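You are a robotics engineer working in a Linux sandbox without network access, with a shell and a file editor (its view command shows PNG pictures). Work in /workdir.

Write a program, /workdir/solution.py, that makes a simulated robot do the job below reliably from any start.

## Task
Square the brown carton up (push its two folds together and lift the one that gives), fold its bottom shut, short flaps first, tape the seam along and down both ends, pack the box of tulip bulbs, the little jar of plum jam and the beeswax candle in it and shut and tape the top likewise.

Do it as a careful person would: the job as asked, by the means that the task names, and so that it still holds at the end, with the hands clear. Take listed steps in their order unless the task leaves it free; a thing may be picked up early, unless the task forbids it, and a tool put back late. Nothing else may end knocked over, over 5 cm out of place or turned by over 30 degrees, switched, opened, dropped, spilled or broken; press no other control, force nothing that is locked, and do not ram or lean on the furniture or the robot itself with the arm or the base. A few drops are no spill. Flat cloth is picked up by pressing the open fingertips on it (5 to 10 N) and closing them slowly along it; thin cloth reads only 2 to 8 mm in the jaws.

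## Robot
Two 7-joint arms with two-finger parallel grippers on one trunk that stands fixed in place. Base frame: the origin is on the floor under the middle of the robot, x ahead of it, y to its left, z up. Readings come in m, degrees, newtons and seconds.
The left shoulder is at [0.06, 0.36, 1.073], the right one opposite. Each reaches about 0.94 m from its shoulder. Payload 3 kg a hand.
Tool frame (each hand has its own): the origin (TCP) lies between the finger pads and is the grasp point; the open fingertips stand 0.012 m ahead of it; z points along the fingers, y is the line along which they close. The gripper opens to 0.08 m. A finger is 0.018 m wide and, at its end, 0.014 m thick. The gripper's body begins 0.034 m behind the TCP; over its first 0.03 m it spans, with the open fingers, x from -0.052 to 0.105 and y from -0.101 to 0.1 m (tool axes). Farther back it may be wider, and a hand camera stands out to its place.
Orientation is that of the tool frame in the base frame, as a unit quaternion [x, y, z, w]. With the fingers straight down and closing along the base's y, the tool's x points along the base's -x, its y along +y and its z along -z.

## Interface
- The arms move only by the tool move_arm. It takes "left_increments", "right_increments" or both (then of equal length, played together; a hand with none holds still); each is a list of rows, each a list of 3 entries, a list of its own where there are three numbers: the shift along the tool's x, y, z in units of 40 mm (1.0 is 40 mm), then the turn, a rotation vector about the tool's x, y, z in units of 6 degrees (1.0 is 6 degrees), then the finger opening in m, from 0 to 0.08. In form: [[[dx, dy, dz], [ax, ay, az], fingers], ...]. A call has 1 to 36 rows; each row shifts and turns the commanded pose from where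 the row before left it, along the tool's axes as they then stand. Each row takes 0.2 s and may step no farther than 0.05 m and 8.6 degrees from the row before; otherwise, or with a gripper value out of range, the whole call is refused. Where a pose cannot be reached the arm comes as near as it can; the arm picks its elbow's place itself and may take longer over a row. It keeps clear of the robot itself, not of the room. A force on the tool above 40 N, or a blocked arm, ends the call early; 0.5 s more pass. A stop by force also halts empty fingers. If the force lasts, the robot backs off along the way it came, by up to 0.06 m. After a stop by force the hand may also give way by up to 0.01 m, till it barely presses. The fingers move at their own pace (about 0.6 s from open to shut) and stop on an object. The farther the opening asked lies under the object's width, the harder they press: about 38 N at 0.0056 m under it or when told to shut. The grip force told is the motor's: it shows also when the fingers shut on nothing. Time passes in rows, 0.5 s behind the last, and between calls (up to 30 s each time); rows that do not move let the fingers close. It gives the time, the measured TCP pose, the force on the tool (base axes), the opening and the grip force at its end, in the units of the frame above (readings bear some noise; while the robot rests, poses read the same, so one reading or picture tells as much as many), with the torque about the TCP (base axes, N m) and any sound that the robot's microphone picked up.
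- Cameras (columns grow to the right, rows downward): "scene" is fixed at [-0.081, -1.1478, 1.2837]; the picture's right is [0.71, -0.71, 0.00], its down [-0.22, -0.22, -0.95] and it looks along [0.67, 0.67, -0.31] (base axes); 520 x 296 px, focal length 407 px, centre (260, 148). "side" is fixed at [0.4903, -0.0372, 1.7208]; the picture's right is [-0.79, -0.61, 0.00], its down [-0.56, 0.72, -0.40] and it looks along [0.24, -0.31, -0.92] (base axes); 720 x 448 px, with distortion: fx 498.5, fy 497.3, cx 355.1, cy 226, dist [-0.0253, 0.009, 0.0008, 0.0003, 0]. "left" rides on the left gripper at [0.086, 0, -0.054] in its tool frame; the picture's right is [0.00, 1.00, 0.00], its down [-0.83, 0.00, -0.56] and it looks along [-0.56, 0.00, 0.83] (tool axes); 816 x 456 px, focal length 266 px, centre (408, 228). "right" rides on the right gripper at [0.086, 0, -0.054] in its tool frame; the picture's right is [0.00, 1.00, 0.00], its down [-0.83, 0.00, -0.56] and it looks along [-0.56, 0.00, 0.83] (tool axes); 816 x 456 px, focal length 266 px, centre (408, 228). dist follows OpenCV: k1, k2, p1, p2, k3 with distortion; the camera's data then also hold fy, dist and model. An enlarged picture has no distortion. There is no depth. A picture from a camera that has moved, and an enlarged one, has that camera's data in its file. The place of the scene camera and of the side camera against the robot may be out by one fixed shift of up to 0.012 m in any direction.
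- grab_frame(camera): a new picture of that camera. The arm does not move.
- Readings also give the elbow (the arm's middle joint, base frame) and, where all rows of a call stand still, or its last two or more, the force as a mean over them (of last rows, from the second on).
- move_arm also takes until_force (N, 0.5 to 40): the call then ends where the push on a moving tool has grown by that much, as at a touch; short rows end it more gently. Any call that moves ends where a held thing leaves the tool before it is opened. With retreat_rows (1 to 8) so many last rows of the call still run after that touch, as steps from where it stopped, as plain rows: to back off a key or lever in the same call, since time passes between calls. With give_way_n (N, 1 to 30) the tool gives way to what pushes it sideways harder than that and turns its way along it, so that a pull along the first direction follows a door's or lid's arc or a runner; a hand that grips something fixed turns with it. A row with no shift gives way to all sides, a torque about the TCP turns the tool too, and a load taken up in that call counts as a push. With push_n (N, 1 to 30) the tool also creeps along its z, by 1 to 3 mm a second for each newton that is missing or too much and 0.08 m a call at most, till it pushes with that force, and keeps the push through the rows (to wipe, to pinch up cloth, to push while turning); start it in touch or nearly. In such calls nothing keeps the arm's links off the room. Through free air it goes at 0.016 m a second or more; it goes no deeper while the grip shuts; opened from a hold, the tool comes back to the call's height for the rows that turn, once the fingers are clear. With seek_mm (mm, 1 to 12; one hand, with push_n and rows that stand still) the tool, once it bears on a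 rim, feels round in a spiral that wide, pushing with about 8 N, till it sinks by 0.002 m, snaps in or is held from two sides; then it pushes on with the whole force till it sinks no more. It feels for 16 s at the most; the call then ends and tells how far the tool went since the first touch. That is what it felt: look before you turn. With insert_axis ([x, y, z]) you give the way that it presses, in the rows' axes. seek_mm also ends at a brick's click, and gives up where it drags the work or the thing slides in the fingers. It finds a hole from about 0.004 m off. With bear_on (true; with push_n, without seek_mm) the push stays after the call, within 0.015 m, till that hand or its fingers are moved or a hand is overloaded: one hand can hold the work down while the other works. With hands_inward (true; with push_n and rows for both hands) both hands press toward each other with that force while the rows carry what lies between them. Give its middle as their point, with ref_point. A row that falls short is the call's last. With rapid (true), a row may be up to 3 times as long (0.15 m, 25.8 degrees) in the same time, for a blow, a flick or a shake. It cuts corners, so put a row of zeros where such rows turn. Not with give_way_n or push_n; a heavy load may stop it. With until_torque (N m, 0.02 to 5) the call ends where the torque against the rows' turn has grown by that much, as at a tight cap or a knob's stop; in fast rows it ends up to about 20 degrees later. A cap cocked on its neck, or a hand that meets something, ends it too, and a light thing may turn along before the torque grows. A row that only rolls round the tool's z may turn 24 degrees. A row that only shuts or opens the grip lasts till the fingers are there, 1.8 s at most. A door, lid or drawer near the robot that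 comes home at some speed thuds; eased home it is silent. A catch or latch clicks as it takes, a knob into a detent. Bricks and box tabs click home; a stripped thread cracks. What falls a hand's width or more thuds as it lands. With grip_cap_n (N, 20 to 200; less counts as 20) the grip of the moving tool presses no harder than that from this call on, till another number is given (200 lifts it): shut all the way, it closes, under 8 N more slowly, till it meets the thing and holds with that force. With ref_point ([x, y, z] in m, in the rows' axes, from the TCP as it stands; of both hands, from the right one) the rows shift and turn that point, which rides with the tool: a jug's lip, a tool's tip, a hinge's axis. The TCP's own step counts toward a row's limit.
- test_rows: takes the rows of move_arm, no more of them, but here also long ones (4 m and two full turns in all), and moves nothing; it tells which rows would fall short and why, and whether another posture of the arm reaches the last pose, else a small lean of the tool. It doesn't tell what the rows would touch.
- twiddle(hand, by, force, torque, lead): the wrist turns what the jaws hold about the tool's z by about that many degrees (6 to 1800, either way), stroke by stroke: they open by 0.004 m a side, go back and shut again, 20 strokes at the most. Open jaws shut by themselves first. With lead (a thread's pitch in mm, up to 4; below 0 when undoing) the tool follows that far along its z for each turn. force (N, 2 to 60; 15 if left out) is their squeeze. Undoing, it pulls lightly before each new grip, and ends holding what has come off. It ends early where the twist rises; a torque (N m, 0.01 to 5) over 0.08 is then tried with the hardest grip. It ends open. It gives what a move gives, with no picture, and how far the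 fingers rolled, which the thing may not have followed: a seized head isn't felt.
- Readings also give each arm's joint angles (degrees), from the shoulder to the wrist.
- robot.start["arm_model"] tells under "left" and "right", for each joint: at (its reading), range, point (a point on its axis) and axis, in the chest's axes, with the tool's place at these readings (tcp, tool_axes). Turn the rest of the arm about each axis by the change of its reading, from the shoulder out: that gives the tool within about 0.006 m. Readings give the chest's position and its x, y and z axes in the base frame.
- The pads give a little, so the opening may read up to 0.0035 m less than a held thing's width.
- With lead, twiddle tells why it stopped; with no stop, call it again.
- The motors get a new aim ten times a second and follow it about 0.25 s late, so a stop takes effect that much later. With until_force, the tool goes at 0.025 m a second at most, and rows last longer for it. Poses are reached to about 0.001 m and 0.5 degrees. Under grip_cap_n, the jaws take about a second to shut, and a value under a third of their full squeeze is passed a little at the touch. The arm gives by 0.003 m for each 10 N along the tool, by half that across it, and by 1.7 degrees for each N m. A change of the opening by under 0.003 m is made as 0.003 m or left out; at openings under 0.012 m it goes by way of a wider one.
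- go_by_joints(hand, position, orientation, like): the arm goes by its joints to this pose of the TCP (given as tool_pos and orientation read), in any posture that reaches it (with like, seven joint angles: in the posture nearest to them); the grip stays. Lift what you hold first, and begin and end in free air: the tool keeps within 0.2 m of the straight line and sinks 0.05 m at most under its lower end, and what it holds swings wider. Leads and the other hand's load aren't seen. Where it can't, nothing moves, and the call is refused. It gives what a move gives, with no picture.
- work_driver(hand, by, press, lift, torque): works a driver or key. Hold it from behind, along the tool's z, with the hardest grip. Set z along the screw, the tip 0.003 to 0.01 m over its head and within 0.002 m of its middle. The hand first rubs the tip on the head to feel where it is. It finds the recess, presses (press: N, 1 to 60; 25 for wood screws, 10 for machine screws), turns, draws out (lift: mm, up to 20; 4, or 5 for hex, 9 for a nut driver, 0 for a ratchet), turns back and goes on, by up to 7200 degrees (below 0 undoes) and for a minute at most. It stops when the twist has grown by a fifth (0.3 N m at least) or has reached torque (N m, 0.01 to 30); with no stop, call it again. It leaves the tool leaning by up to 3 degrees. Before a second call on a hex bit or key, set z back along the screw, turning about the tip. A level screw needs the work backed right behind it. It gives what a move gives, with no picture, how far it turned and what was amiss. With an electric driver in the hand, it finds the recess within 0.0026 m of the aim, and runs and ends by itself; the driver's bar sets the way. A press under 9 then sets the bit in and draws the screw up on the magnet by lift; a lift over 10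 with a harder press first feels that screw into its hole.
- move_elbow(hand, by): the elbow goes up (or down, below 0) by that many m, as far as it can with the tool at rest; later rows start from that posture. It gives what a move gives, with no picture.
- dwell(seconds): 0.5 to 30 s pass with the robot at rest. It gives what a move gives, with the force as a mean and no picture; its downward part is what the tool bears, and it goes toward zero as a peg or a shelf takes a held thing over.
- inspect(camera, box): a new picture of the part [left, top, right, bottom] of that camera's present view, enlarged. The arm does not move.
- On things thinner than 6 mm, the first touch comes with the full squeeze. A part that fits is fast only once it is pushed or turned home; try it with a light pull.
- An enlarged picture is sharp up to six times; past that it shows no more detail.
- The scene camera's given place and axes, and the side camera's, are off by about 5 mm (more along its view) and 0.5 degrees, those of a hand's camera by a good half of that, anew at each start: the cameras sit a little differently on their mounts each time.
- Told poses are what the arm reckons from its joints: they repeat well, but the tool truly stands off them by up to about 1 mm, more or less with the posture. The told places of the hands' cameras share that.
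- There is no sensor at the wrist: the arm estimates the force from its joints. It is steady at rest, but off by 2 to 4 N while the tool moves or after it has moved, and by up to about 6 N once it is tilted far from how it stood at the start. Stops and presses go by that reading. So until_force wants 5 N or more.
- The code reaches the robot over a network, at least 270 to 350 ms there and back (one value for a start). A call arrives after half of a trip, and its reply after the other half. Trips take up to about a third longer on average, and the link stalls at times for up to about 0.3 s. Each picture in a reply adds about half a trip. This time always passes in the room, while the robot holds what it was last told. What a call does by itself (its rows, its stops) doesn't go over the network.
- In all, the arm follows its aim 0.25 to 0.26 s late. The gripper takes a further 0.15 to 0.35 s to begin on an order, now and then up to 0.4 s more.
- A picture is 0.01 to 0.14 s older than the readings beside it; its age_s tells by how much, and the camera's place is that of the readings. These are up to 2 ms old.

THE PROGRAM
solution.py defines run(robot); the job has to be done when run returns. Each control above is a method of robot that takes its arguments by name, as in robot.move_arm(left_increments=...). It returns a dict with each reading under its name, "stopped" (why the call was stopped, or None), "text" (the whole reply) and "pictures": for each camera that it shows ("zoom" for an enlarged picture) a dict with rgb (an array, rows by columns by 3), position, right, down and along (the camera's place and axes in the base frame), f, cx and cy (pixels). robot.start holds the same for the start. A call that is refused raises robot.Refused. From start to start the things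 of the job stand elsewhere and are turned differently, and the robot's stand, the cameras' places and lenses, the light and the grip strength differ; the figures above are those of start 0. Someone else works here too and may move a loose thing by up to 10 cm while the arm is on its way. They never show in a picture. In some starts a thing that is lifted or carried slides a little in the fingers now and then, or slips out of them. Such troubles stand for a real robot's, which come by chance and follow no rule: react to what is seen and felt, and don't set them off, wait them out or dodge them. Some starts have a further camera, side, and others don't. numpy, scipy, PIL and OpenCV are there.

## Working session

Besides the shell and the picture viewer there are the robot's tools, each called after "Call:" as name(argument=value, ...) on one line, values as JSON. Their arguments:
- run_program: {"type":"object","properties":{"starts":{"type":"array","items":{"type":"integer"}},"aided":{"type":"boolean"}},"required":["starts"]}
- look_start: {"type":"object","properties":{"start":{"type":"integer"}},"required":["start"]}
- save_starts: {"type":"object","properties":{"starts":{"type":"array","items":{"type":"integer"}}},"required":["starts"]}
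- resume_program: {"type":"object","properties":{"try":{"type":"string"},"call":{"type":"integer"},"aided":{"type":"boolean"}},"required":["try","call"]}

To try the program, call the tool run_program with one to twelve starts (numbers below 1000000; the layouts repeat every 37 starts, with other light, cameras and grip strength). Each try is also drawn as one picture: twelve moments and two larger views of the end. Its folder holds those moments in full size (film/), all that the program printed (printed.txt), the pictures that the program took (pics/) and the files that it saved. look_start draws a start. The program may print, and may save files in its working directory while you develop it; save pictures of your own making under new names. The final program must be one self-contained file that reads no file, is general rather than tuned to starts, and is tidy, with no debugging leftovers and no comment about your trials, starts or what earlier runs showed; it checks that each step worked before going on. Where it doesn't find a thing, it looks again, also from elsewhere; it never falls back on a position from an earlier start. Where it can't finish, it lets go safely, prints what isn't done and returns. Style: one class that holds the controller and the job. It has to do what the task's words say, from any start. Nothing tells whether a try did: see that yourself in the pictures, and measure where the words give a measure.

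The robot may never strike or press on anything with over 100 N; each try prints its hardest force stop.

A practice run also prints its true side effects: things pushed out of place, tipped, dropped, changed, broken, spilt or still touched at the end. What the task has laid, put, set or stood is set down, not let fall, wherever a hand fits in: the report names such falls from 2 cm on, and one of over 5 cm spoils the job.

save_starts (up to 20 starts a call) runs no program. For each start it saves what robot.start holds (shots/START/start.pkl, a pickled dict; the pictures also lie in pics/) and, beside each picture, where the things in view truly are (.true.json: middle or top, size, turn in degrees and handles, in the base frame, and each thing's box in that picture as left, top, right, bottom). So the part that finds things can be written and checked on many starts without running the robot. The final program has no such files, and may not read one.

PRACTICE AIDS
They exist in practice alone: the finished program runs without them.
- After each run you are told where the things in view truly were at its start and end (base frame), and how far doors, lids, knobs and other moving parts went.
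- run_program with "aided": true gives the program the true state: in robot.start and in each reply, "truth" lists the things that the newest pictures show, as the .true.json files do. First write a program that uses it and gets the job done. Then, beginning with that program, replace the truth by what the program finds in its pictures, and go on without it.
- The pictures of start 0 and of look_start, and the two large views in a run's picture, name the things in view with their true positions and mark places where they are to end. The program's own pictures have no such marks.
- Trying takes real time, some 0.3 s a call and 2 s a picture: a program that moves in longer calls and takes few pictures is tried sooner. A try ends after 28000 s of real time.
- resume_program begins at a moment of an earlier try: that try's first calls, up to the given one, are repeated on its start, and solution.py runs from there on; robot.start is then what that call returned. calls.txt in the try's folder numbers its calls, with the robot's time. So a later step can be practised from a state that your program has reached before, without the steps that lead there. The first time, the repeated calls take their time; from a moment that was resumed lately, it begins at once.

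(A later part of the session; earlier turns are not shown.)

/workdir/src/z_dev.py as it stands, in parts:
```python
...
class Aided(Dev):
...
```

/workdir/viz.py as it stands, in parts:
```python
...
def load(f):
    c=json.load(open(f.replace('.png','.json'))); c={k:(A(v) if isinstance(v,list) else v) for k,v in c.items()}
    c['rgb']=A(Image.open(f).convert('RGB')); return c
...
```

```bash
cd /workdir && cat src/c_vision.py src/z_dev.py build.py lg sm
```

```text
    # ---------------------------------------------------------------- looking

    def look(self, hand):
        return self.robot.grab_frame(camera=hand)["pictures"][hand]

    def survey(self):
        rotation = frame(-UP, heading(180))
        self.rise(0.3)
        self.travel((np.array([0.55, -0.03, TABLE + 0.33]), rotation, OPEN), (np.array([0.55, -0.52, TABLE + 0.33]), rotation, OPEN))
        self.find_all()
        self.travel(left=self.rest_pose("left"))


# ======================= development harness =======================
import json, pickle, base64, traceback, time
class Proxy:
    def __init__(s, robot, dev): s.r = robot; s.d = dev; s.start = robot.start; s.Refused = robot.Refused
    def __getattr__(s, name):
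        def call(**kw):
            r = getattr(s.r, name)(**kw); s.d.note(name, kw, r); return r
        return call
TN = {TULIPS: "box of tulip bulbs", JAR: "little jar of plum jam", CANDLE: "beeswax candle", GUN: "teal tape gun"}
class Dev(CartonPacker):
    def __init__(s, robot):
        s.f = open("log.txt", "w"); s.pf = open("looks.jsonl", "w"); s.n = 0; s.T = {}; s.tag = ""; s.first = 0; s.t0 = time.time()
        s.seen(robot.start)
        if SAVED:
            s.__dict__.update(pickle.loads(base64.b64decode(SAVED))); s.robot = Proxy(robot, s)
            if "left_tool_pos" in robot.start: s.state = robot.start
        else: CartonPacker.__init__(s, Proxy(robot, s))
    def out(s, *a): print(*a, file=s.f, flush=True)
    def seen(s, r):
        tr = r.get("truth") or []
        s.now = {t["name"]: t for t in (tr["things"] if isinstance(tr, dict) else tr)}; s.T.update(s.now)
    def summary(s):
        T = s.now; o = ""
        if "brown carton" in T: t = T["brown carton"]; o += "(%s) y%s t%s " % (" ".join("%.0f" % (1000 * x) for x in t["centre"]), t["yaw"], t["tilt"])
        g = lambda n: "%.0f" % T["brown carton " + n]["now"] if "brown carton " + n in T else "?"
        o += "w" + (g("left wall") if g("left wall") != "?" else g("right wall"))
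        e = "top" if s.rim == RIM_UPRIGHT else "bottom"
        return o + " " + e[0] + "[" + " ".join(g("%s %s flap" % (k, e)) for k in ("left", "right", "front", "back")) + "]"
    def note(s, name, kw, r):
        s.n += 1; before = dict(s.T); s.seen(r)
        for k, t in s.now.items():
            if k in before and k != TN.get(s.held) and "carton " not in k and (k != "brown carton" or name != "move_arm" or "swing" in [f.name for f in traceback.extract_stack()]):
                d = np.linalg.norm(np.array(t["centre"]) - before[k]["centre"])
                if d > 0.012: s.out("JUMP", k, before[k]["centre"], before[k].get("yaw"), t["centre"], t.get("yaw"), t.get("tilt"))
        who = [f.name for f in traceback.extract_stack()[:-2] if f.name not in ("call", "play", "move", "run", "work", "<lambda>", "<module>", "go", "_run_code", "_run_module_as_main", "hover")][-2:]
        f = lambda v, k, n: " ".join(("%." + str(n) + "f") % (x * k) for x in v)
        o = "#%d t%.0f %s" % (s.n, r.get("t", -1), ">".join(who))
        if name == "move_arm":
            for h in HANDS:
                if h + "_increments" in kw: o += " |%s p(%s) F(%s) g%.1f" % (h[0].upper(), f(r[h + "_tool_pos"], 1000, 0), f(r[h + "_wrist_force"], 1, 0), 1000 * r[h + "_finger_gap"])
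            if r["stopped"]: o += " STOP " + str(r["stopped"])[11:90]
            ex = [l for l in r["text"].split("\n") if l and not l.startswith(("left_", "right_", "t:", "chest", "stopped in", "stops so far")) and "joints allow" not in l and "mean" not in l]
            if ex: o += " TXT " + " / ".join(ex)[:200]
            if s.now: o += " >> " + s.summary()
        elif "pictures" in r:
            h = kw.get("camera")
            print(json.dumps(dict(n=s.n, who=who, cam=h, truth=s.now, rim=s.rim, held=s.held, flaps=s.flaps, middle=None if s.middle is None else s.middle.tolist(), yaw=s.yaw, wall=getattr(s, "wall", None),
                  things={k: [v[0].tolist(), float(v[1])] for k, v in s.things.items()}, tool=[r.get(h + "_tool_pos"), r.get(h + "_orientation"), r.get(h + "_finger_gap")],
                  position=np.array(next(iter(r["pictures"].values()))["position"]).tolist())), file=s.pf, flush=True)
        s.out(o)
    def go(s):
        steps = s.steps()
        for i in range(s.first, min(len(steps), LAST)):
            s.first = i
            keep = {k: v for k, v in s.__dict__.items() if k not in ("f", "pf", "robot", "t0", "now") and k not in SKIP}
            keep["state"] = {k: v for k, v in s.state.items() if k not in ("pictures", "truth", "arm_model")}
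            open("stage%d.txt" % i, "w").write("%d %s" % (s.n, base64.b64encode(pickle.dumps(keep)).decode()))
            s.out("=== stage", i, steps[i].__name__, "call", s.n, "real %.0f" % (time.time() - s.t0))
            for attempt in range(3):
                try: steps[i](); break
                except (RuntimeError, s.robot.Refused) as e:
                    s.out("FAILED", e, s.state["left_joint angles"], s.state["right_joint angles"]); s.robot.grab_frame(camera="scene")
                    if not s.recover(): return
        s.out("=== end", s.n)
SKIP = ()
class Aided(Dev):
    def true_thing(s, name):
        t = s.T[TN[name]]; return np.array([*t["centre"][:2], TABLE]), t["yaw"]
    def true_flat(s):
        c = s.T["brown carton"]; s.yaw = c["yaw"]; s.middle = np.array([*c["centre"][:2], TABLE]) + 0.07 * heading(s.yaw)
    def find_all(s):
        for h in HANDS: s.look(h)
        s.things = {k: s.true_thing(k) for k in s.things or TN}
        if s.rim is None: s.true_flat()
    def find_thing(s, name):
        s.look("right"); old = s.things[name]; s.things[name] = s.true_thing(name); d = np.linalg.norm(old[0] - s.things[name][0])
        if name in (JAR, CANDLE): s.things[name] = (s.things[name][0], old[1])
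        if name == TULIPS: s.things[name] = (s.things[name][0], old[1] + wrap(s.things[name][1] - old[1], 180))
        if d > 0.01: s.out("MOVED", name, d)
        return d
    def find_roller(s): s.look("right")
    def find_carton(s, hands):
        old = s.middle; s.true_carton(hands); d = np.linalg.norm(old - s.middle)
        if d > 0.015: s.out("MOVED carton", d)
        return d
    def true_carton(s, hands):
        for h in hands: s.look(h)
        if s.rim is None:
            s.true_flat(); s.wall = (s.now.get("brown carton left wall") or s.now["brown carton right wall"])["now"]; return
        e = "top" if s.rim == RIM_UPRIGHT else "bottom"
        F = [s.T["brown carton %s %s flap" % (k, e)] for k in ("left", "right", "front", "back")]
        P = np.array([t["pivot"] for t in F]); s.middle = np.array([*P[:, :2].mean(0), TABLE]); d = P[3] - P[2]
        ax = np.array(F[2]["axis"]); s.yaw = s.yaw + wrap(np.degrees(np.arctan2(ax[1], ax[0])) - s.yaw, 180)
        for t, p in zip(F, P):
            d = p - s.middle; s.flaps[int(round((np.degrees(np.arctan2(d[1], d[0])) - s.yaw) / 90) % 4) * 90] = t["now"]
        
def run(robot):
    (Aided if AIDED else Dev)(robot).go()
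import sys,glob,argparse
p=argparse.ArgumentParser(); p.add_argument('--resume'); p.add_argument('--stage',type=int); p.add_argument('--last',type=int,default=99); p.add_argument('--see',action='store_true'); p.add_argument('--final',action='store_true')
a=p.parse_args()
src=''.join(open(f).read() for f in sorted(glob.glob('src/[a-y]_*.py')) if not (a.final and 'y_' in f))
if not a.final:
    saved=''
    if a.resume:
        d=glob.glob('runs/%s*'%a.resume)[0]; n,saved=open('%s/stage%d.txt'%(d,a.stage)).read().split(); print('resume',d.split('/')[1],'call',n)
    src+='\nSAVED=%r\nLAST=%d\nAIDED=%r\n'%(saved,a.last,not a.see)+open('src/z_dev.py').read()
open('solution.py','w').write(src); compile(src,'solution.py','exec')
#!/bin/bash
# lg [run-glob|-] [sed] [width]
cd /workdir; if [ -z "$1" ] || [ "$1" = "-" ]; then ds=$(ls -d runs/* | tail -1); else ds=$(ls -d runs/$1); fi; date +%H:%M
for d in $ds; do echo $d; sed -e "${2:-s/a/a/}" $d/log.txt | cut -c1-${3:-200}; done
#!/bin/bash
# summary of runs: failures, jumps, stops
cd /workdir; date +%H:%M; for d in $(ls -d runs/$1*); do echo "== $d $(grep '^===' $d/log.txt | tail -1)"; grep -E -B${2:-1} 'FAILED|JUMP' $d/log.txt | grep -v '^--' | cut -c1-${3:-230}; grep -E 'MOVED|out of reach|blocked' $d/log.txt | cut -c1-${3:-230}; cat $d/printed.txt | tail -5; done
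```

```bash
cd /workdir && sed -n 1,420p src/d_job.py
```

```text
    # ---------------------------------------------------------------- loose things

    def clearance(self, points, skip):
        """The least distance of the points from all loose things but one."""
        return np.min([block_distance(points, *place, SHAPES[name]).min(-1)
                       for name, place in self.things.items() if name != skip], axis=0)

    @staticmethod
    def grasp_pose(name, foot, yaw, pitch=0, depth=0.0, gap=OPEN):
        """The hand on an upright thing, its camera toward `yaw` and raised by `pitch` degrees."""
        if name == GUN:
            return foot + turn(UP, yaw) @ GUN_GRIP, frame(-UP, -heading(yaw)), min(gap, 0.06)
        return by_tip(foot + UP * (SHAPES[name][3] - depth), leaning(-heading(yaw), pitch, heading(yaw)), gap)

    def ease(self, name, pose):
        """How hard the pose is for the right hand: strain of the arm and lack of room."""
        room = self.clearance(pose[0] + hand_underside(pose[2]) @ pose[1].T, name)
        return self.posture("right", pose, forearm=(0,))[0] + 500 * max(0.0, 0.012 - room)

    def pick(self, name, pitch=0, depth=0.0):
        """Takes a thing with the right hand and lifts it."""
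        for _ in range(4):
            foot, yaw = self.things[name]
            options = {GUN: [0], TULIPS: [0, 180]}.get(name, range(0, 360, 30))
            twist = min(options, key=lambda twist: self.ease(name, self.grasp_pose(name, foot, yaw + twist, pitch, depth)))
            pose = self.grasp_pose(name, foot, yaw + twist, pitch, depth)
            self.travel(right=[shifted(pose, UP * (0.16 if name == GUN else 0.12)), pose])
            if self.find_thing(name) > 0.02:
                continue
            foot, yaw = self.things[name]
            pose = self.grasp_pose(name, foot, yaw + twist, pitch, depth)
            self.hover(right=shifted(pose, UP * 0.05))
            self.move(right=pose, step=0.02)
            self.grip("right", 0.0, grip_cap_n=200 if name == GUN else 20)
            if -0.007 < self.gap("right") - (HANDLE if name == GUN else 2 * SHAPES[name][1]) < 0.003:
                self.held = name
                self.move(right=shifted(self.aim["right"], UP * 0.085), step=0.02)
                return
            self.grip("right", pose[2])
            self.rise(0.18, ["right"])
        raise RuntimeError("could not take hold of the " + name)

    def set_down(self, pose):
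        """Lowers what the right hand holds till it stands, and lets it go."""
        self.hover(right=shifted(pose, UP * 0.02), step=0.025)
        self.move(right=shifted(pose, -UP * 0.003), step=0.004, until_force=6)
        self.held = None
        self.grip("right", min(OPEN, self.gap("right") + 0.014))

    def stand_down(self, name, foot, yaw, pitch=0, depth=0.0):
        """Carries the held thing to a place on the table."""
        pose = self.grasp_pose(name, foot, yaw, pitch, depth, 0.0)
        self.travel(right=[shifted(pose, UP * (0.22 if name == GUN else 0.085)), pose], pace=0.7)
        self.set_down(pose)
        self.things[name] = foot, yaw
        self.rise(0.18, ["right"])

    def free_spot(self, name, pitch, depth):
        """A place for a good outside the work area and off the flat carton's way there."""
        half_a, half_n = SHAPES[name][:2]
        ring = [(x * half_a, y * half_n, 0) for x, y in itertools.product((-1, 0, 1), repeat=2)]
        options = []
        for yaw in (90, 135, 180, 225, 270):
            feet = np.array([(x, y, TABLE) for x in np.arange(0.54, 0.84, 0.01) for y in np.arange(WORK_EDGE - 0.22, WORK_EDGE, 0.01)])
            outline = feet[:, None] + ring @ turn(UP, yaw).T
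            room = np.min([self.clearance(outline, name), WORK_EDGE + 0.02 - outline[..., 1].max(1), outline[..., 0].min(1) - 0.52]
                          + [block_distance(outline, self.middle + (FLAT_PLACE - self.middle) * part, self.yaw, (0.17, 0.119, 0, 0.01)).min(1)
                             for part in np.linspace(0, 1, 5)], axis=0)
            room = np.minimum(room, 0.035) - 0.04 * np.abs(feet[:, 0] - 0.68)
            for index in np.argsort(-room)[:12:4]:
                pose = self.grasp_pose(name, feet[index], yaw, pitch, depth, 2 * half_n + 0.014)
                options.append((self.ease(name, pose) - 100 * room[index], feet[index], yaw))
        return min(options, key=lambda option: option[0])[1:]

    def make_room(self):
        """Stands the goods aside that are where the carton is to be made up."""
        for name in (TULIPS, CANDLE, JAR):
            if self.things[name][0][1] + SHAPES[name][1] > WORK_EDGE:
                self.pick(name, 8, 0.02)
                self.stand_down(name, *self.free_spot(name, 8, 0.02), 8, 0.02)

    # ---------------------------------------------------------------- squaring up

    @property
    def a(self):
        return heading(self.yaw)

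    @property
    def n(self):
        return heading(self.yaw + 90)

    def approach(self, ways):
        """Travels over the carton and looks, till it is where the hands expect it. ways() gives their poses."""
        for _ in range(4):
            left, right = ways()
            self.travel(left, right)
            if self.find_carton(list(by_hand(left, right))) < 0.02:
                return
        raise RuntimeError("the carton is not where it was seen")

    def lay_flat(self):
        """Slides the flat carton to its place under the fingertips: with one hand till both reach it."""
        def hands(part, height):
            away, twist = FLAT_PLACE - self.middle, np.clip(wrap(FLAT_YAW - self.yaw), -50, 50)
            tip = self.middle + away * part + UP * (0.0095 + height)
            if not both:
                return None, by_tip(tip, leaning(heading(180), 8, heading(180)), OPEN)
            reach = 0.12 / max(1.0, 1.2 * abs(heading(-90 - twist / 2) @ self.n))
            out = heading(90 + twist * (part - 0.5))
            return [by_tip(tip + out * reach * side, frame(-UP, out * side), 0.03) for side in (1, -1)]

        for _ in range(6):
            distance = np.linalg.norm(FLAT_PLACE - self.middle)
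            if distance < 0.02 and abs(wrap(FLAT_YAW - self.yaw)) < 4:
                return
            both = distance < 0.05
            self.approach(lambda: together(hands(0, 0.14), hands(1, 0)))
            self.hover(*hands(0, 0.01))
            self.move(*hands(0, -0.005), step=0.004, settle=1)
            self.move(*together(*[hands(part, -0.005) for part in np.linspace(0, 1, 6)[1:]]), step=0.01, spin=3, settle=1)
            self.move(*together(hands(1, 0.03), hands(1, 0.12)), slack=0.05)
            self.rise(0.24, ["right"])
            self.middle, self.yaw = FLAT_PLACE, self.yaw + both * np.clip(wrap(FLAT_YAW - self.yaw), -50, 50)
            self.find_carton(["right"])
        raise RuntimeError("the flat carton would not slide to its place")

    def push_folds(self, extra):
        """Pushes the two folds together and lifts the one that gives; the left hand stays at its fold."""
        def finger(fold, out, lean, height):
            tilt = np.radians(lean)
            return by_tip(fold + out * 0.009 * np.cos(tilt) + UP * (0.009 * abs(np.sin(tilt)) + height), leaning(out, lean, out), 0.0)

        def hands(angle, squeeze, height=0.0):
            a, swing = self.a, np.radians(angle)
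            near = self.middle - a * (LONG_WALL + SHORT_WALL) / 2
            far = near + a * LONG_WALL + SHORT_WALL * (a * np.cos(swing) + UP * np.sin(swing))
            return (finger(near + a * squeeze, -a, np.interp(angle, [35, 75], [4, 30]), height + 0.0007),
                    finger(far - a * squeeze, a, np.interp(angle, [20, 45], [8, -8]), height - np.interp(angle, [25, 55], [0, 0.004])))

        start = self.wall
        self.approach(lambda: together(hands(start, -0.018, 0.12), hands(85, 0)))
        self.hover(*hands(start, -0.018, 0.012))
        self.move(*together(hands(start, -0.018), hands(start, 0.006)), step=0.004, settle=1)
        if start < 15:
            self.move(*together(*[hands(angle, squeeze + extra) for angle, squeeze in ((6, 0.009), (10, 0.012), (15, 0.012))]),
                      step=0.003, settle=1)
        self.move(*together(*[hands(angle, np.interp(angle, [20, 30, 45, 75, 85], [0.010, 0.005, 0.0025, 0.0025, 0]))
                              for angle in spaced(max(start, 20), 85, 5)]), step=0.01, spin=3, settle=1)
        self.move(right=[hands(angle, 0.002 - 0.0005 * (85 - angle))[1] for angle in spaced(80, 40)], step=0.015)
        self.wall = max(start, 34)

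    def corner_pose(self, angle, press):
        """The right fingertips astride the raised fold of the opened carton."""
        a, gap, swing = self.a, 0.024, np.radians(angle)
        rotation = leaning(a, 90 - np.interp(angle, [60, 90, 120, 170], [35, 48, 62, 85]), -self.n)
        fold = self.middle + a * (LONG_WALL - SHORT_WALL) / 2 + UP * 0.0035 + SHORT_WALL * (a * np.cos(swing) + UP * np.sin(swing))
        inward = -a * np.cos(swing / 2) - UP * np.sin(swing / 2)
        depth = gap / 2 / np.tan(swing / 2) - 0.0035 / np.sin(swing / 2)
        return by_tip(fold + inward * (depth + press), rotation, gap)

    def bend_square(self):
        """Bends the walls well past square, so that they spring back to square."""
        self.rise(0.2, ["right"])
        self.travel(right=[shifted(self.corner_pose(60, -0.10), UP * 0.04)] + [self.corner_pose(x, 0) for x in (45, 90, 135)])
        self.find_carton(["right"])
        if self.wall < 22:
            raise RuntimeError("the flat carton did not open")
        self.move(right=self.corner_pose(self.wall, -0.025), step=0.03)
        self.move(right=self.corner_pose(self.wall, 0.008), step=0.005)
        self.move(right=[self.corner_pose(angle, 0.008) for angle in spaced(self.wall + 3, 75, 5)], step=0.01, spin=3)
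        angles, backing = spaced(78, 108, 5), self.aim["left"]
        self.move([shifted(backing, -self.a * 0.0013 * (angle - 76)) for angle in angles],
                  [shifted(self.corner_pose(angle, 0.006), -UP * 0.002) for angle in angles], step=0.01, spin=3)
        self.move(left=[shifted(self.aim["left"], UP * up - self.a * back) for up, back in ((0.01, 0.03), (0.25, 0.04))], slack=0.05)
        angle = 125
        self.move(right=[self.corner_pose(x, 0.006) for x in spaced(110, angle, 5)], step=0.01, spin=3, settle=2)
        while angle < 140 and np.linalg.norm(self.force("right")) < 15:
            angle += 4
            self.move(right=self.corner_pose(angle, 0.006), step=0.005, settle=2)
        self.move(right=[self.corner_pose(x, 0.003 - 0.0006 * max(0, 110 - x)) for x in spaced(angle, 70)], step=0.015, spin=3)
        self.move(right=shifted(self.corner_pose(75, -0.11), UP * 0.05))
        self.wall = 87
        self.find_carton(HANDS)

    def square_up(self):
        for extra in (0.0, 0.003, 0.005):
            if self.wall < 15:
                self.lay_flat()
            self.push_folds(extra)
            self.bend_square()
            if abs(self.wall - 90) < 15:
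                return
        raise RuntimeError("the carton does not stay square")

    # ---------------------------------------------------------------- moving the carton

    @staticmethod
    def clamp_pose(point, inward, toward, tilt, gap):
        """Fingertips flat on a wall at `point`, the fingers tilted `toward` a direction along it."""
        tilt = np.radians(tilt)
        rotation = frame(inward * np.cos(tilt) + toward * np.sin(tilt), -toward)
        return by_tip(point - inward * 0.009 * abs(np.sin(tilt)), rotation, gap)

    def carry(self, clamp, lift, squeeze):
        """Takes the carton between both hands along clamp(side, part, squeeze), part from 0 to 1."""
        def hands(part, press, height=0.0):
            return [shifted(clamp(side, part, press), UP * height) for side in (-1, 1)]

        parts = np.linspace(0, 1, 19)
        self.approach(lambda: together(hands(0, -0.05, 0.14), *[hands(part, 0, lift(part)) for part in parts[::3]]))
        self.hover(*together(hands(0, -0.04), hands(0, -0.012)))
        self.move(*hands(0, squeeze), step=0.004, settle=2)
        self.check_clamp()
        self.move(*hands(0, squeeze, lift(0)), step=0.01)
        self.move(*together(*[hands(part, squeeze, lift(part)) for part in parts[1:]]), step=0.02, spin=5, settle=1)
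        self.check_clamp()
        self.move(*hands(1, squeeze, -0.001), step=0.004, settle=1)
        self.move(*hands(1, -0.03), step=0.01)
        self.move(*hands(1, -0.06, 0.2), slack=0.05)

    def check_clamp(self):
        between = unit(self.pose("left")[0] - self.pose("right")[0])
        if (self.force("left") - self.force("right")) @ between / 2 < 3:
            raise RuntimeError("the carton is not between the hands")

    def stand_bottom_up(self):
        """Tips the squared tube onto its top flaps."""
        def clamp(side, part, squeeze):
            swing = np.radians(self.wall)
            start = self.middle + self.a * SHORT_WALL / 2 * (np.cos(swing) - 1) + UP * (0.003 + SHORT_WALL / 2 * np.sin(swing))
            a = heading(self.yaw + (STAND_YAW - self.yaw) * part)
            tipped = turn(a, -90 * part)
            point = start + (WORK_PLACE + UP * 0.118 - start) * part + tipped @ (UP + a / np.tan(swing)) * 0.02
            return self.clamp_pose(point + side * a * (HALF_A + CARD / 2 - squeeze), -side * a, tipped @ turn(a, 40) @ -UP, 10, 0.035)

        self.carry(clamp, lambda part: np.interp(part, [0, 1 / 3, 2 / 3, 1], [0.03, 0.06, 0.05, 0.02]), 0.004)
        self.stands(STAND_YAW, RIM_BOTTOM_UP)

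    def turn_over(self):
        """Turns the carton end over end onto its taped bottom."""
        def clamp(side, part, squeeze):
            start, n = self.middle + UP * 0.108, heading(self.yaw + (TAPE_YAW - self.yaw) * part + 90)
            point = start + (WORK_PLACE + UP * 0.063 - start) * part - side * n * (HALF_N + CARD / 2 - squeeze)
            return self.clamp_pose(point, side * n, turn(n, 180 * part) @ UP, np.interp(part, [0, 1 / 3, 2 / 3, 1], [-14, -6, 6, 14]), 0.05)

        self.carry(clamp, lambda part: np.interp(part, np.arange(7) / 6, [0.022, 0.075, 0.087, 0.085, 0.082, 0.07, 0.022]), 0.005)
        self.stands(TAPE_YAW, RIM_UPRIGHT)

    def stands(self, yaw, rim):
        """Looks at the carton that was just set down with its upper flaps standing."""
        self.middle, self.yaw, self.rim, self.wall = WORK_PLACE, yaw, rim, 90
        self.flaps = dict.fromkeys((0, 90, 180, 270), 0.0)
        self.view_carton()

    def view_carton(self):
        """Looks at the standing carton with both hands, from the two sides that they reach best."""
        out = self.n if self.yaw > -50 else -self.a
        self.rise(self.rim + 0.11)
        self.travel(*[(self.middle + out * 0.13 * side + UP * (self.rim + 0.17), frame(-UP, out * side), OPEN) for side in (1, -1)])
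        self.find_carton(HANDS)

    def swing_round(self):
        """Slides the open carton to the taping place by a standing long flap."""
        def pinch(part, gap, height=0.0):
            a, n = axes(self.yaw + (TAPE_YAW - self.yaw) * part)
            return self.middle + (WORK_PLACE - self.middle) * part - n * HALF_N + UP * (self.rim + 0.051 + height), frame(-UP, -a), gap

        for _ in range(3):
            if np.linalg.norm(WORK_PLACE - self.middle) < 0.015 and abs(TAPE_YAW - self.yaw) < 5:
                return
            self.travel(left=self.rest_pose("left"))
            self.approach(lambda: (None, [pinch(0, 0.04, 0.09), pinch(1, 0.04)]))
            self.move(right=[pinch(0, 0.04, 0.05), pinch(0, 0.04)], step=0.02)
            self.grip("right", 0.0, grip_cap_n=20)
            self.move(right=[pinch(part, 0.0, 0.001) for part in np.linspace(0, 1, 7)[1:]], step=0.015, spin=5)
            self.grip("right", 0.04)
            self.middle, self.yaw = WORK_PLACE, TAPE_YAW
            self.view_carton()
        raise RuntimeError("the carton would not slide to the taping place")

    # ---------------------------------------------------------------- flaps

    def flap_frame(self, flap, angle):
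        """The middle of the flap's hinge, the direction to its free edge and its outer face's normal."""
        out, fold = heading(self.yaw + flap), np.radians(angle)
        reach, height = (HALF_N, self.rim) if flap % 180 else (HALF_A, self.rim - SHORT_DROP)
        return self.middle + out * reach + UP * height, UP * np.cos(fold) - out * np.sin(fold), out * np.cos(fold) + UP * np.sin(fold)

    def on_flap(self, flap, angle, side, rotation, radius, clear=0.0):
        """Where a fingertip touches the flap's outer (side 1) or inner (side -1) face."""
        hinge, along, face = self.flap_frame(flap, angle)
        x, y, z = rotation.T
        face, point = face * side, hinge + along * radius
        if z @ face > 0:                # the flap's edge bears on the finger's flank
            face, point = unit(face - z * (z @ face)), hinge + along * FLAP + z * (FLAP - radius)
        return point + face * (CARD / 2 + clear + 0.009 * abs(face @ x) + 0.007 * abs(face @ y))

    def both_fingers(self, flap, angle, side, lean, clear=0.0, radius=0.056, gap=0.04, roll=0):
        """Both fingertips side by side on a flap, the camera outward; `roll` leans the wrist along the hinge."""
        out = heading(self.yaw + flap)
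        rotation = turn(out, roll) @ leaning(out, lean, out)
        return by_tip(self.on_flap(flap, angle, side, rotation, radius, clear), rotation, gap)

    def sweep(self, flaps, pose, last):
        """Moves two opposite flaps at once, so that the pushes cancel. pose(flap, angle, clear)."""
        def hands(angle, clear=0.0, height=0.0):
            return [shifted(pose(flap, angle, clear), UP * height) for flap in flaps]

        first = (min if last > 0 else max)(self.flaps[flap] for flap in flaps)
        angles, back = spaced(first, last), spaced(last, 0.45 * last)
        self.rise(self.rim + 0.13)
        self.approach(lambda: together(hands(first, 0.013, 0.09), *[hands(angle) for angle in angles[::3]]))
        self.move(*together(hands(first, 0.013, 0.05), hands(first, 0.013)), step=0.025)
        self.move(*together(*map(hands, angles)), step=0.012, settle=2)
        self.move(*together(*map(hands, back), hands(back[-1], 0.01, 0.03)), step=0.015)
        self.flaps.update(dict.fromkeys(flaps, 0.5 * last))

    def fold_bottom_shorts(self):
        """Folds the short flaps in deep, the hands passing between the standing long flaps."""
        def pose(flap, angle, clear):
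            out = heading(self.yaw + flap)
            rotation = leaning(out, 15, -self.n)
            tip = self.on_flap(flap, angle, 1, rotation, np.interp(angle, [45, 90, 135], [0.05, 0.042, 0.045]), clear)
            return by_tip(tip + rotation[:, 1] * np.sign(rotation[:, 1] @ out) * (OPEN / 2 + 0.007), rotation, OPEN)

        self.sweep((180, 0), pose, 135)
        self.view_carton()

    def spread_top(self):
        """Bends the top flaps outward, so that a hand can reach down into the carton."""
        self.sweep((90, 270), lambda flap, angle, clear: self.both_fingers(flap, angle, -1, 20, clear), -115)
        self.sweep((180, 0), lambda flap, angle, clear: self.both_fingers(
            flap, angle, -1, 12 if flap else 3, clear, gap=0.0, roll=np.interp(angle, [-100, -40], [10, 18])), -110)
        self.view_carton()

    def fold_top_shorts(self):
        def pose(flap, angle, clear):
            lean = np.interp(angle, [-60, 60], [10, 28] if flap else [-5, 18])
            return self.both_fingers(flap, angle, 1, lean, clear, np.interp(angle, [0, 45, 90], [0.057, 0.055, 0.04]), 0.0, 15)

        self.sweep((180, 0), pose, 106)
        self.view_carton()

    def hold_shorts(self):
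        """The left hand catches the far short flap with one finger, follows it in and so gets the other over the near one."""
        def pose(along, height, roll):
            rotation = turn(self.n, roll) @ leaning(self.n, 5, self.n)
            far_finger = self.middle + self.a * along + self.n * 0.047 + UP * (self.rim - SHORT_DROP + CARD / 2 + height)
            return by_tip(far_finger - rotation[:, 1] * np.sign(rotation[:, 1] @ self.a) * (OPEN / 2 + 0.007), rotation, OPEN)

        def on_edge(angle, height=0.0):
            return pose(HALF_A + 0.002 - FLAP * np.sin(np.radians(angle)), FLAP * np.cos(np.radians(angle)) + height, 15)

        self.approach(lambda: ([on_edge(40, 0.07), pose(0.047, 0, 0)], self.folding(270, min(self.flaps[270], 10), 0.03, 0.06)))
        start = min(self.flaps[0], 60)
        self.move(left=on_edge(start, 0.012), step=0.02)
        self.move(left=[on_edge(angle) for angle in spaced(start, start + 20, 5)] + [pose(0.047, -0.003, 0)], step=0.006, spin=3, settle=2)

    def folding(self, flap, angle, clear=0.0, height=0.0):
        """Both fingertips on a long flap that is being folded in."""
        out = heading(self.yaw + flap)
        if self.flaps[flap] < -15:
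            pose = self.both_fingers(flap, angle, 1, np.interp(angle, [-50, 30], [10, 28]), clear,
                                     np.interp(angle, [0, 45, 90], [0.057, 0.055, 0.037]), 0.02)
        else:                           # pressed on its edge, a standing flap folds without tipping the carton
            hinge, along, face = self.flap_frame(flap, angle)
            rotation = leaning(out, 28, out)
            tip = hinge + along * np.interp(angle, [0, 45, 60, 90], [0.069, 0.067, 0.06, 0.037])
            pose = by_tip(tip + face * np.interp(angle, [45, 90], [0.0015, 0.004]) - rotation[:, 2] * clear, rotation, 0.02)
        return shifted(pose, -self.a * 0.025 * (out @ self.n) + UP * (height - np.interp(angle, [80, 90], [0, 0.005])))

    def fold_longs(self):
        """Creases the long flaps down; the left hand holds the short flaps till the first long one lies on them."""
        def fold(hand, flap):
            start = min(self.flaps[flap], 10)
            self.travel(**{hand: [self.folding(flap, start, 0.03, 0.06), self.folding(flap, 90)]})
            self.move(**{hand: self.folding(flap, start, 0.016)}, step=0.02)
            self.move(**{hand: [self.folding(flap, angle) for angle in spaced(start, 90)]}, step=0.007, settle=2)
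            self.check_shut(hand)

        self.hold_shorts()
        fold("right", 270)
        self.move(left=[shifted(self.aim["left"], UP * up + self.n * out) for up, out in ((0.11, 0), (0.13, 0.06))], step=0.025)
        fold("left", 90)
        self.move(*[[shifted(self.aim[hand], UP * up + self.n * out * side) for up, out in ((0.03, 0.005), (0.06, 0.02), (0.11, 0.05))]
                    for hand, side in zip(HANDS, (1, -1))], step=0.015)
        self.flaps = {0: 88.0, 180: 88.0, 90: 40.0, 270: 40.0}
        self.view_carton()

    def hold_longs(self):
        """The left hand presses both long flaps shut at their near end, a finger on each."""
        def across(angle, height=0.0):
            hinge, along, face = self.flap_frame(90, angle)
            touch = hinge + along * 0.052 + face * CARD / 2 - self.middle
            tip = self.middle - self.a * 0.065 + UP * (touch[2] + 0.002 + height)
            return by_tip(tip, leaning(-self.a, 12, -self.a), min(OPEN, 2 * np.linalg.norm(touch[:2])))

        self.approach(lambda: ([across(30, 0.09), across(90)], None))
        self.hover(left=across(30, 0.025))
        self.move(left=[across(angle) for angle in spaced(30, 90)] + [across(90, -0.006)], step=0.005, settle=2)
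        self.check_shut("left")

    def check_shut(self, hand):
        """The hand must bear on a flap that lies level."""
        position, rotation = self.pose(hand)
        height = (position + rotation[:, 2] * TIP)[2] - 0.009 * abs(rotation[2, 0]) - TABLE - self.rim
        if self.force(hand)[2] < 4 or not -0.003 < height < 0.008:
            raise RuntimeError("a long flap did not fold flat")

    # ---------------------------------------------------------------- tape

    def gun_pose(self, along, height, lean):
        """The roller's axle at `along` on the seam and `height` over the top; the handle leans on by `lean`."""
        rotation = frame(self.n, UP * np.cos(np.radians(lean)) - self.a * np.sin(np.radians(lean)))
        return self.middle - self.a * along + UP * (self.rim + CARD + height) - rotation @ ROLLER, rotation, 0.0

    def tape(self):
        """Tapes up the far end, along the seam and down the near end, while the left hand holds the carton."""
        tail = -0.055
```

```bash
cd /workdir && sed -n 420,520p src/d_job.py; cat truth.py mont.py; ls shots/0 shots/0/pics; cat shots/0/pics/*scene*.true.json | head -c 3000
```

```text
        tail = -0.055

        def roll(*points, **options):
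            self.move(right=[self.gun_pose(*point) for point in points], **options)

        def beside_seam(height):
            return by_tip(self.middle + self.n * 0.058 + UP * (self.rim + CARD + 0.005 + height), leaning(self.n, 32, self.n), OPEN)

        self.pick(GUN)
        self.rise(0.3, ["right"])
        self.hold_longs()
        self.travel(right=[self.gun_pose(-0.16, 0.05, -25), self.gun_pose(0, 0, 10), self.gun_pose(0.11, tail, 60)], pace=0.75)
        self.find_roller()
        roll((-0.135, tail, -25), step=0.02, settle=1)
        self.heard = ""
        roll((-0.111, tail, -25), step=0.004, settle=2)
        roll((-0.111, 0.0, -25), step=0.005)
        roll((-0.110, 0.008, -25), (-0.104, 0.013, -25), (-0.095, 0.012, -22), step=0.003)
        roll((-0.08, 0.008, -15), (-0.05, 0.007, -10), step=0.005, settle=2)
        if "rip" not in self.heard:
            raise RuntimeError("the tape did not stick")
        lifted = shifted(self.aim["left"], UP * 0.07 - self.a * 0.02)
        self.move(left=lifted, step=0.015)
        self.move(left=shifted(lifted, self.n * 0.15))
        self.travel(left=[shifted(beside_seam(0.06), self.n * 0.07), beside_seam(0)])
        self.move(left=beside_seam(0.01), step=0.02)
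        self.move(left=beside_seam(-0.006), step=0.004, settle=1)
        roll((0.0, 0.008, 10), (0.05, 0.008, 25), (0.095, 0.008, 40), step=0.008, settle=1)
        roll((0.102, 0.009, 45), (0.109, 0.006, 50), (0.112, 0.0, 55), (0.112, -0.01, 60), step=0.003)
        roll((0.111, tail, 60), step=0.005, settle=2)
        lean = 44
        while "snap" not in self.heard and lean > 30:
            lean -= 4
            roll((0.111, tail, lean), step=0.008, spin=2, settle=2)
        if "snap" not in self.heard:
            raise RuntimeError("the tape was not cut")
        roll((0.16, tail, lean), step=0.008)
        self.move(shifted(self.aim["left"], UP * 0.1 + self.n * 0.08), self.gun_pose(0.17, 0.08, lean), step=0.02)
        roll((0.05, 0.15, 10))
        self.stand_down(GUN, *self.things[GUN])
        self.flaps = dict.fromkeys(self.flaps, 90.0)
        self.view_carton()

    # ---------------------------------------------------------------- packing

    def pack(self, name):
        along, across, bearing, roll, pitch, depth = PACKING[name]

        def inside(height):
            foot = self.middle + self.a * along + self.n * across + UP * (FLOOR + SHAPES[name][1] * abs(np.sin(np.radians(roll))))
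            position, rotation, _ = self.grasp_pose(name, np.zeros(3), self.yaw + bearing, pitch, depth)
            tilt = turn(heading(self.yaw + bearing), roll)
            return foot + tilt @ position + UP * height, tilt @ rotation, 0.0

        self.travel(left=(self.middle + self.n * 0.26 + UP * 0.24, leaning(self.n, 10, self.n), OPEN))
        self.pick(name, pitch, depth)
        self.rise(0.21, ["right"])
        self.travel(right=[inside(0.16), inside(0)], pace=0.6)
        self.find_carton(HANDS)
        self.hover(right=inside(0.15))
        self.set_down(inside(0))
        self.move(right=shifted(self.aim["right"], UP * 0.05), step=0.01)
        del self.things[name]
        self.view_carton()

    # ---------------------------------------------------------------- the job

    def steps(self):
        return [self.survey, self.make_room, self.square_up, self.stand_bottom_up,
                self.fold_bottom_shorts, self.swing_round, self.fold_longs, self.tape, self.turn_over, self.spread_top,
                lambda: self.pack(TULIPS), lambda: self.pack(JAR), lambda: self.pack(CANDLE),
                self.fold_top_shorts, self.fold_longs, self.tape]

    def recover(self):
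        if self.held and self.gap("right") < 0.01:
            self.held = None
            self.grip("right", OPEN)
            self.rise(0.3)
            self.find_all()
            return True
import json,glob,numpy as np,pickle
def things(s):
    T={}
    for f in glob.glob(f'/workdir/shots/{s}/pics/*.true.json'):
        for t in json.load(open(f))['things']: T[t['name']]=t
    return T
def flat(T):
    w=T.get('brown carton back wall')
    if 'brown carton' in T:
        c=T['brown carton']; y=np.radians(c['yaw']); return np.array(c['centre'][:2])+0.07*np.array([np.cos(y),np.sin(y)]),c['yaw']
    if w is None:
        w=T['brown carton left wall']; a=np.array(w['pivot'][:2])-w['centre'][:2]; a/=np.linalg.norm(a); return np.array(w['centre'][:2])+0.1*a,np.degrees(np.arctan2(a[1],a[0]))
    a=np.array(w['pivot'][:2])-w['centre'][:2]; a/=np.linalg.norm(a); return np.array(w['centre'][:2])-0.07*a,np.degrees(np.arctan2(a[1],a[0]))
if __name__=="__main__":
  for s in range(37):
    T=things(s); m,yaw=flat(T)
    g=lambda n:(' '.join('%4.0f'%(1000*x) for x in T[n]['centre'][:2])) if n in T else '   ?    ?'
    st=pickle.load(open(f'shots/{s}/start.pkl','rb'))
    print('%2d mid %4.0f %4.0f yaw %4.0f | tul %s %4.0f | can %s | jar %s | gun %s %s | %s L%s R%s'%(s,*(1000*m),yaw,g('box of tulip bulbs'),T['box of tulip bulbs']['yaw'],g('beeswax candle'),g('little jar of plum jam'),g('teal tape gun'),T.get('teal tape gun',{}).get('yaw',''),'s' if 'side' in st['pictures'] else '-',np.round(st['left_tool_pos'],2),np.round(st['right_tool_pos'],2)))
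import sys
from PIL import Image, ImageDraw
def mont(files, out, cols=2, w=720):
    ims=[]
    for f in files:
        im=Image.open(f).convert('RGB'); h=int(im.height*w/im.width); im=im.resize((w,h),Image.LANCZOS)
        ImageDraw.Draw(im).text((3,3),f.split('/')[-1],fill=(255,255,0)); ims.append(im)
    rows=[ims[i:i+cols] for i in range(0,len(ims),cols)]
    H=sum(max(i.height for i in r) for r in rows)
    M=Image.new('RGB',(w*cols,H)); y=0
    for r in rows:
        for j,i in enumerate(r): M.paste(i,(j*w,y))
        y+=max(i.height for i in r)
    M.save(out)
if __name__=='__main__':
    mont(sys.argv[4:],sys.argv[1],int(sys.argv[2]),int(sys.argv[3]))
shots/0:
pics
start.pkl

shots/0/pics:
000_left.json
000_left.png
000_left.true.json
000_right.json
000_right.png
000_right.true.json
000_scene.json
000_scene.png
000_scene.true.json
000_side.json
000_side.png
000_side.true.json
{"time_s": 0.0, "things": [{"name": "brown carton", "centre": [0.69, -0.28, 0.772], "size": [0.2, 0.096, 0.004], "yaw": -90.0, "tilt": 0, "foot_top_z": [0.77, 0.773]}, {"name": "box of tulip bulbs", "centre": [0.597, -0.059, 0.791], "size": [0.09, 0.052, 0.042], "yaw": 96.0, "tilt": 0, "foot_top_z": [0.77, 0.812], "box": [157, 163, 187, 186]}, {"name": "brown carton inside", "top": [0.648, -0.28, 0.843], "size": [0.188, 0.128], "yaw": -90.0}, {"name": "little jar of plum jam", "centre": [0.69, -0.595, 0.804], "size": [0.054, 0.054, 0.068], "yaw": -90.0, "tilt": 0, "foot_top_z": [0.77, 0.838], "box": [310, 198, 332, 231]}, {"name": "beeswax candle", "centre": [0.73, -0.1, 0.797], "size": [0.048, 0.048, 0.054], "yaw": -90.0, "tilt": 0, "foot_top_z": [0.77, 0.824], "box": [204, 156, 219, 175]}, {"name": "brown carton back bottom flap", "centre": [0.607, -0.42, 0.781], "handles": [[0.579, -0.452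, 0.781]], "moves": "turns", "axis": [0.0, -1.0, 0.0], "pivot": [0.642, -0.42, 0.781], "now": 0.0, "shut_open": [90.0, 0.0], "box": [217, 197, 285, 229]}, {"name": "brown carton right bottom flap", "centre": [0.611, -0.45, 0.774], "handles": [[0.583, -0.428, 0.773]], "moves": "turns", "axis": [0.0, 1.0, -0.03], "pivot": [0.646, -0.45, 0.774], "now": -0.0, "shut_open": [90.0, 0.0], "box": [232, 213, 286, 230]}, {"name": "brown carton left bottom flap", "centre": [0.611, -0.25, 0.778], "handles": [[0.583, -0.272, 0.779]], "moves": "turns", "axis": [0.0, -1.0, 0.03], "pivot": [0.646, -0.25, 0.778], "now": 0.0, "shut_open": [90.0, 0.0], "box": [189, 184, 235, 204]}, {"name": "brown carton front bottom flap", "centre": [0.607, -0.28, 0.772], "handles": [[0.579, -0.248, 0.772]], "moves": "turns", "axis": [0.0, 1.0, 0.0], "pivot": [0.642, -0.28, 0.772], "now": 0.0, "shut_open": [90.0, 0.0], "box": [188, 192, 233, 214]}, {"name": "brown carton left wall", "centre": [0.69, -0.25, 0.778], "moves": "turns", "axis": [-1.0, 0.0, 0.0], "pivot": [0.69, -0.32, 0.779], "now": 2.0, "shut_open": [90.0, 0.0], "box": [206, 177, 257, 196]}, {"name": "brown carton back wall", "centre": [0.69, -0.42, 0.781], "moves": "turns", "axis": [-1.0, 0.0, 0.0], "pivot": [0.69, -0.52, 0.779], "now": 178.0, "shut_open": [90.0, 0.0], "box": [235, 187, 310, 220]}, {"name": "brown carton right wall", "centre": [0.69, -0.45, 0.774], "moves": "turns", "axis": [-1.0, 0.0, 0.0], "pivot": [0.69, -0.38, 0.773], "now": 2.0, "shut_open": [90.0, 0.0], "box": [287, 209, 309, 221]}]}
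```

```bash
cd /workdir && sed -i 's/s\.n = 0/s.calls = 0/; s/s\.n += 1/s.calls += 1/; s/(s\.n, /(s.calls, /g; s/n=s\.n,/n=s.calls,/; s/"call", s\.n,/"call", s.calls,/; s/"=== end", s\.n)/"=== end", s.calls)/' src/z_dev.py && grep -n 's\.n\b' src/z_dev.py; python3 build.py && python3 - <<'E'
import pickle,solution,os
os.chdir('tmp')
class R:
    class Refused(Exception): pass
    start=pickle.load(open('../shots/1/start.pkl','rb'))
d=solution.Aided(R())
print(d.aim)
E
```

```text
{'left': (array([0.4839, 0.0411, 1.0376]), array([[-1.,  0.,  0.],
       [ 0.,  1.,  0.],
       [ 0.,  0., -1.]]), 0.08), 'right': (array([ 0.5012, -0.3807,  1.1039]), array([[-9.999960e-01,  1.999996e-03,  1.999996e-03],
       [ 1.999996e-03,  9.999980e-01, -1.999996e-06],
       [-1.999996e-03,  1.999996e-06, -9.999980e-01]]), 0.08)}
```

Call:
run_program(starts=[1], aided=true)

```text
start 1: the program ran to its end; ended at 233 s after 116 calls; force stops 0; side effects: none; picture: runs/059_start1/film.png
truly, at the start (base frame, m): brown carton middle [0.708, -0.217, 0.772], turned -102.0 degrees; box of tulip bulbs middle [0.594, -0.022, 0.791], turned 125.0 degrees; brown carton inside top [0.667, -0.208, 0.843], turned -102.0 degrees; little jar of plum jam middle [0.716, -0.522, 0.804], turned -94.0 degrees; beeswax candle middle [0.737, -0.052, 0.797], turned -83.0 degrees; brown carton back bottom flap middle [0.597, -0.336, 0.781], turned to 0.0 degrees (shut 90.0, open 0.0); brown carton right bottom flap middle [0.595, -0.367, 0.774], turned to -0.0 degrees (shut 90.0, open 0.0); brown carton left bottom flap middle [0.636, -0.171, 0.778], turned to 0.0 degrees (shut 90.0, open 0.0); brown carton back wall middle [0.679, -0.353, 0.781], turned to 178.0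 degrees (shut 90.0, open 0.0); brown carton front bottom flap middle [0.626, -0.199, 0.772], turned to 0.0 degrees (shut 90.0, open 0.0); brown carton left wall middle [0.714, -0.187, 0.778], turned to 2.0 degrees (shut 90.0, open 0.0); brown carton back top flap middle [0.761, -0.371, 0.781], turned to 0.0 degrees (shut 90.0, open 0.0)
truly, at the end (base frame, m): brown carton middle [0.623, -0.202, 0.889], turned -20.0 degrees; box of tulip bulbs middle [0.58, -0.53, 0.791], turned 90.0 degrees; brown carton inside top [0.648, -0.134, 0.931], turned -20.0 degrees; little jar of plum jam middle [0.716, -0.522, 0.804], turned -94.0 degrees; beeswax candle middle [0.81, -0.54, 0.797], turned -140.0 degrees; brown carton back bottom flap middle [0.679, -0.069, 0.973], turned to 0.0 degrees (shut 90.0, open 0.0); brown carton front bottom flap middle [0.623, -0.202, 0.973], turned to -0.1 degrees (shut 90.0, open 0.0); brown carton right bottom flap middle [0.716, -0.157, 0.946], turned to 69.5 degrees (shut 90.0, open 0.0); brown carton left bottom flap middle [0.586, -0.114, 0.945], turned to 71.2 degrees (shut 90.0, open 0.0); brown carton back wall middle [0.679, -0.069, 0.889], turned to 92.9 degrees (shut 90.0, open 0.0); brown carton left wall middle [0.555, -0.101, 0.889], turned to 87.1 degrees (shut 90.0, open 0.0); brown carton right wall middle [0.747, -0.17, 0.889], turned to 87.1 degrees (shut 90.0, open 0.0); brown carton back top flap middle [0.678, -0.069, 0.805], turned to 0.2 degrees (shut 90.0, open 0.0); brown carton front top flap middle [0.623, -0.201, 0.805], turned to 0.4 degrees (shut 90.0, open 0.0); brown carton left top flap middle [0.555, -0.101, 0.809], turned to 0.0 degrees (shut 90.0, open 0.0); brown carton right top flap middle [0.747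, -0.17, 0.809], turned to 0.0 degrees (shut 90.0, open 0.0)
truly, parts that move: brown carton back bottom flap turns from 90 (shut) to 0 (open) degrees: 0 at the start, 0 to 0 on the way, 0 at the end; brown carton right bottom flap turns from 90 (shut) to 0 (open) degrees: -0 at the start, -0 to 130.7 on the way, 69.5 at the end; brown carton left bottom flap turns from 90 (shut) to 0 (open) degrees: 0 at the start, 0 to 133.5 on the way, 71.2 at the end; brown carton back wall turns from 90 (shut) to 0 (open) degrees: 178 at the start, 45 to 178 on the way, 92.9 at the end; brown carton front bottom flap turns from 90 (shut) to 0 (open) degrees: 0 at the start, -0.1 to 0.1 on the way, -0.1 at the end; brown carton left wall turns from 90 (shut) to 0 (open) degrees: 2 at the start, 2 to 135 on the way, 87.1 at the end; brown carton back top flap turns from 90 (shut) to 0 (open) degrees: 0 at the start, 0 to 0.5 on the way, 0.2 at the end; brown carton left top flap turns from 90 (shut) to 0 (open) degrees: 0 at the start, 0 to 0 on the way, 0 at the end
```

```bash
cd /workdir && ./sm 059 4; grep -E '^===' runs/059_start1/log.txt; tail -14 runs/059_start1/log.txt | cut -c1-250
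```

```text
05:12
== runs/059_start1 === stage 6 fold_longs call 113 real 208
#15 t28 set_down>grip |R p(580 -528 805) F(0 -1 2) g63.5 >> (708 -217 772) y-102.0 t0 w? b[0 -0 0 0]
#16 t30 stand_down>rise |R p(581 -528 950) F(-0 -1 -0) g63.5 >> (708 -217 772) y-102.0 t0 w2 b[0 -0 0 0]
#17 t34 travel>swing |R p(736 -51 934) F(-0 -1 -0) g80.0 >> (708 -217 772) y-102.0 t0 w2 b[0 -0 0 0]
#18 t-1 find_thing>look
JUMP beeswax candle [0.737, -0.052, 0.797] -83.0 [0.682, -0.031, 0.797] -87.0 0
#113 t-1 true_carton>look
=== stage 6 fold_longs call 113 real 208
#114 t231 travel>swing |L p(693 -18 1093) F(-1 -0 1) g80.0 |R p(631 -275 1104) F(1 0 1) g19.5 TXT left hand out of reach, approached as far as the arm can: row 3 (row 3: the arm is stretched; short by 0.01 m and 3.0 degrees) >> (6
#115 t232 approach>travel |L p(692 -19 1092) F(-1 0 -1) g80.0 |R p(634 -261 1104) F(-0 0 -0) g19.5 TXT left hand out of reach, approached as far as the arm can: row 1 (row 1: the arm is stretched; short by 0.025 m and 2.0 degrees)
FAILED a pose was out of reach [20.3, 54.8, 27.3, 32.6, -16.6, 103.1, -72.4] [-1.6, 0.5, 5.9, 116.4, 26.2, 57.0, -79.8]
MOVED beeswax candle 0.0633245607959502
#114 t231 travel>swing |L p(693 -18 1093) F(-1 -0 1) g80.0 |R p(631 -275 1104) F(1 0 1) g19.5 TXT left hand out of reach, approached as far as the arm can: row 3 (row 3: the arm is stretched; short by 0.01 m and 3.0 degrees) >> (6
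#115 t232 approach>travel |L p(692 -19 1092) F(-1 0 -1) g80.0 |R p(634 -261 1104) F(-0 0 -0) g19.5 TXT left hand out of reach, approached as far as the arm can: row 1 (row 1: the arm is stretched; short by 0.025 m and 2.0 degrees)
FAILED a pose was out of reach [20.3, 54.8, 27.3, 32.6, -16.6, 103.1, -72.4] [-1.6, 0.5, 5.9, 116.4, 26.2, 57.0, -79.8]
=== stage 0 survey call 0 real 0
=== stage 1 make_room call 5 real 5
=== stage 2 square_up call 36 real 55
=== stage 3 stand_bottom_up call 78 real 135
=== stage 4 fold_bottom_shorts call 92 real 168
=== stage 5 swing_round call 102 real 185
=== stage 6 fold_longs call 113 real 208
#105 t-1 true_carton>look
#106 t215 swing_round |R p(580 -149 989) F(-1 0 1) g39.7 >> (579 -149 889) y-80.0 t90 w89 b[71 70 0 0]
#107 t217 swing_round>grip |R p(580 -150 988) F(-1 0 -0) g3.4 >> (579 -149 889) y-80.0 t90 w89 b[71 70 0 0]
#108 t221 swing_round |R p(624 -202 988) F(-0 1 0) g3.4 >> (623 -202 889) y-20.0 t90 w87 b[71 70 -0 0]
#109 t223 swing_round>grip |R p(624 -202 988) F(0 0 0) g40.4 >> (623 -202 889) y-20.0 t90 w87 b[71 70 -0 0]
#110 t224 view_carton>rise |R p(624 -202 1047) F(-0 -0 0) g40.4 >> (623 -202 889) y-20.0 t90 w87 b[71 70 -0 0]
#111 t228 travel>swing |L p(692 -13 1106) F(-2 -0 0) g80.0 |R p(604 -258 1107) F(0 -1 -1) g80.0 >> (623 -202 889) y-20.0 t90 w87 b[71 70 -0 0]
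#112 t-1 true_carton>look
#113 t-1 true_carton>look
=== stage 6 fold_longs call 113 real 208
#114 t231 travel>swing |L p(693 -18 1093) F(-1 -0 1) g80.0 |R p(631 -275 1104) F(1 0 1) g19.5 TXT left hand out of reach, approached as far as the arm can: row 3 (row 3: the arm is stretched; short by 0.01 m and 3.0 degrees) >> (623 -202 889) y-20.0 
#115 t232 approach>travel |L p(692 -19 1092) F(-1 0 -1) g80.0 |R p(634 -261 1104) F(-0 0 -0) g19.5 TXT left hand out of reach, approached as far as the arm can: row 1 (row 1: the arm is stretched; short by 0.025 m and 2.0 degrees) >> (623 -202 889) y
FAILED a pose was out of reach [20.3, 54.8, 27.3, 32.6, -16.6, 103.1, -72.4] [-1.6, 0.5, 5.9, 116.4, 26.2, 57.0, -79.8]
#116 t-1 
```

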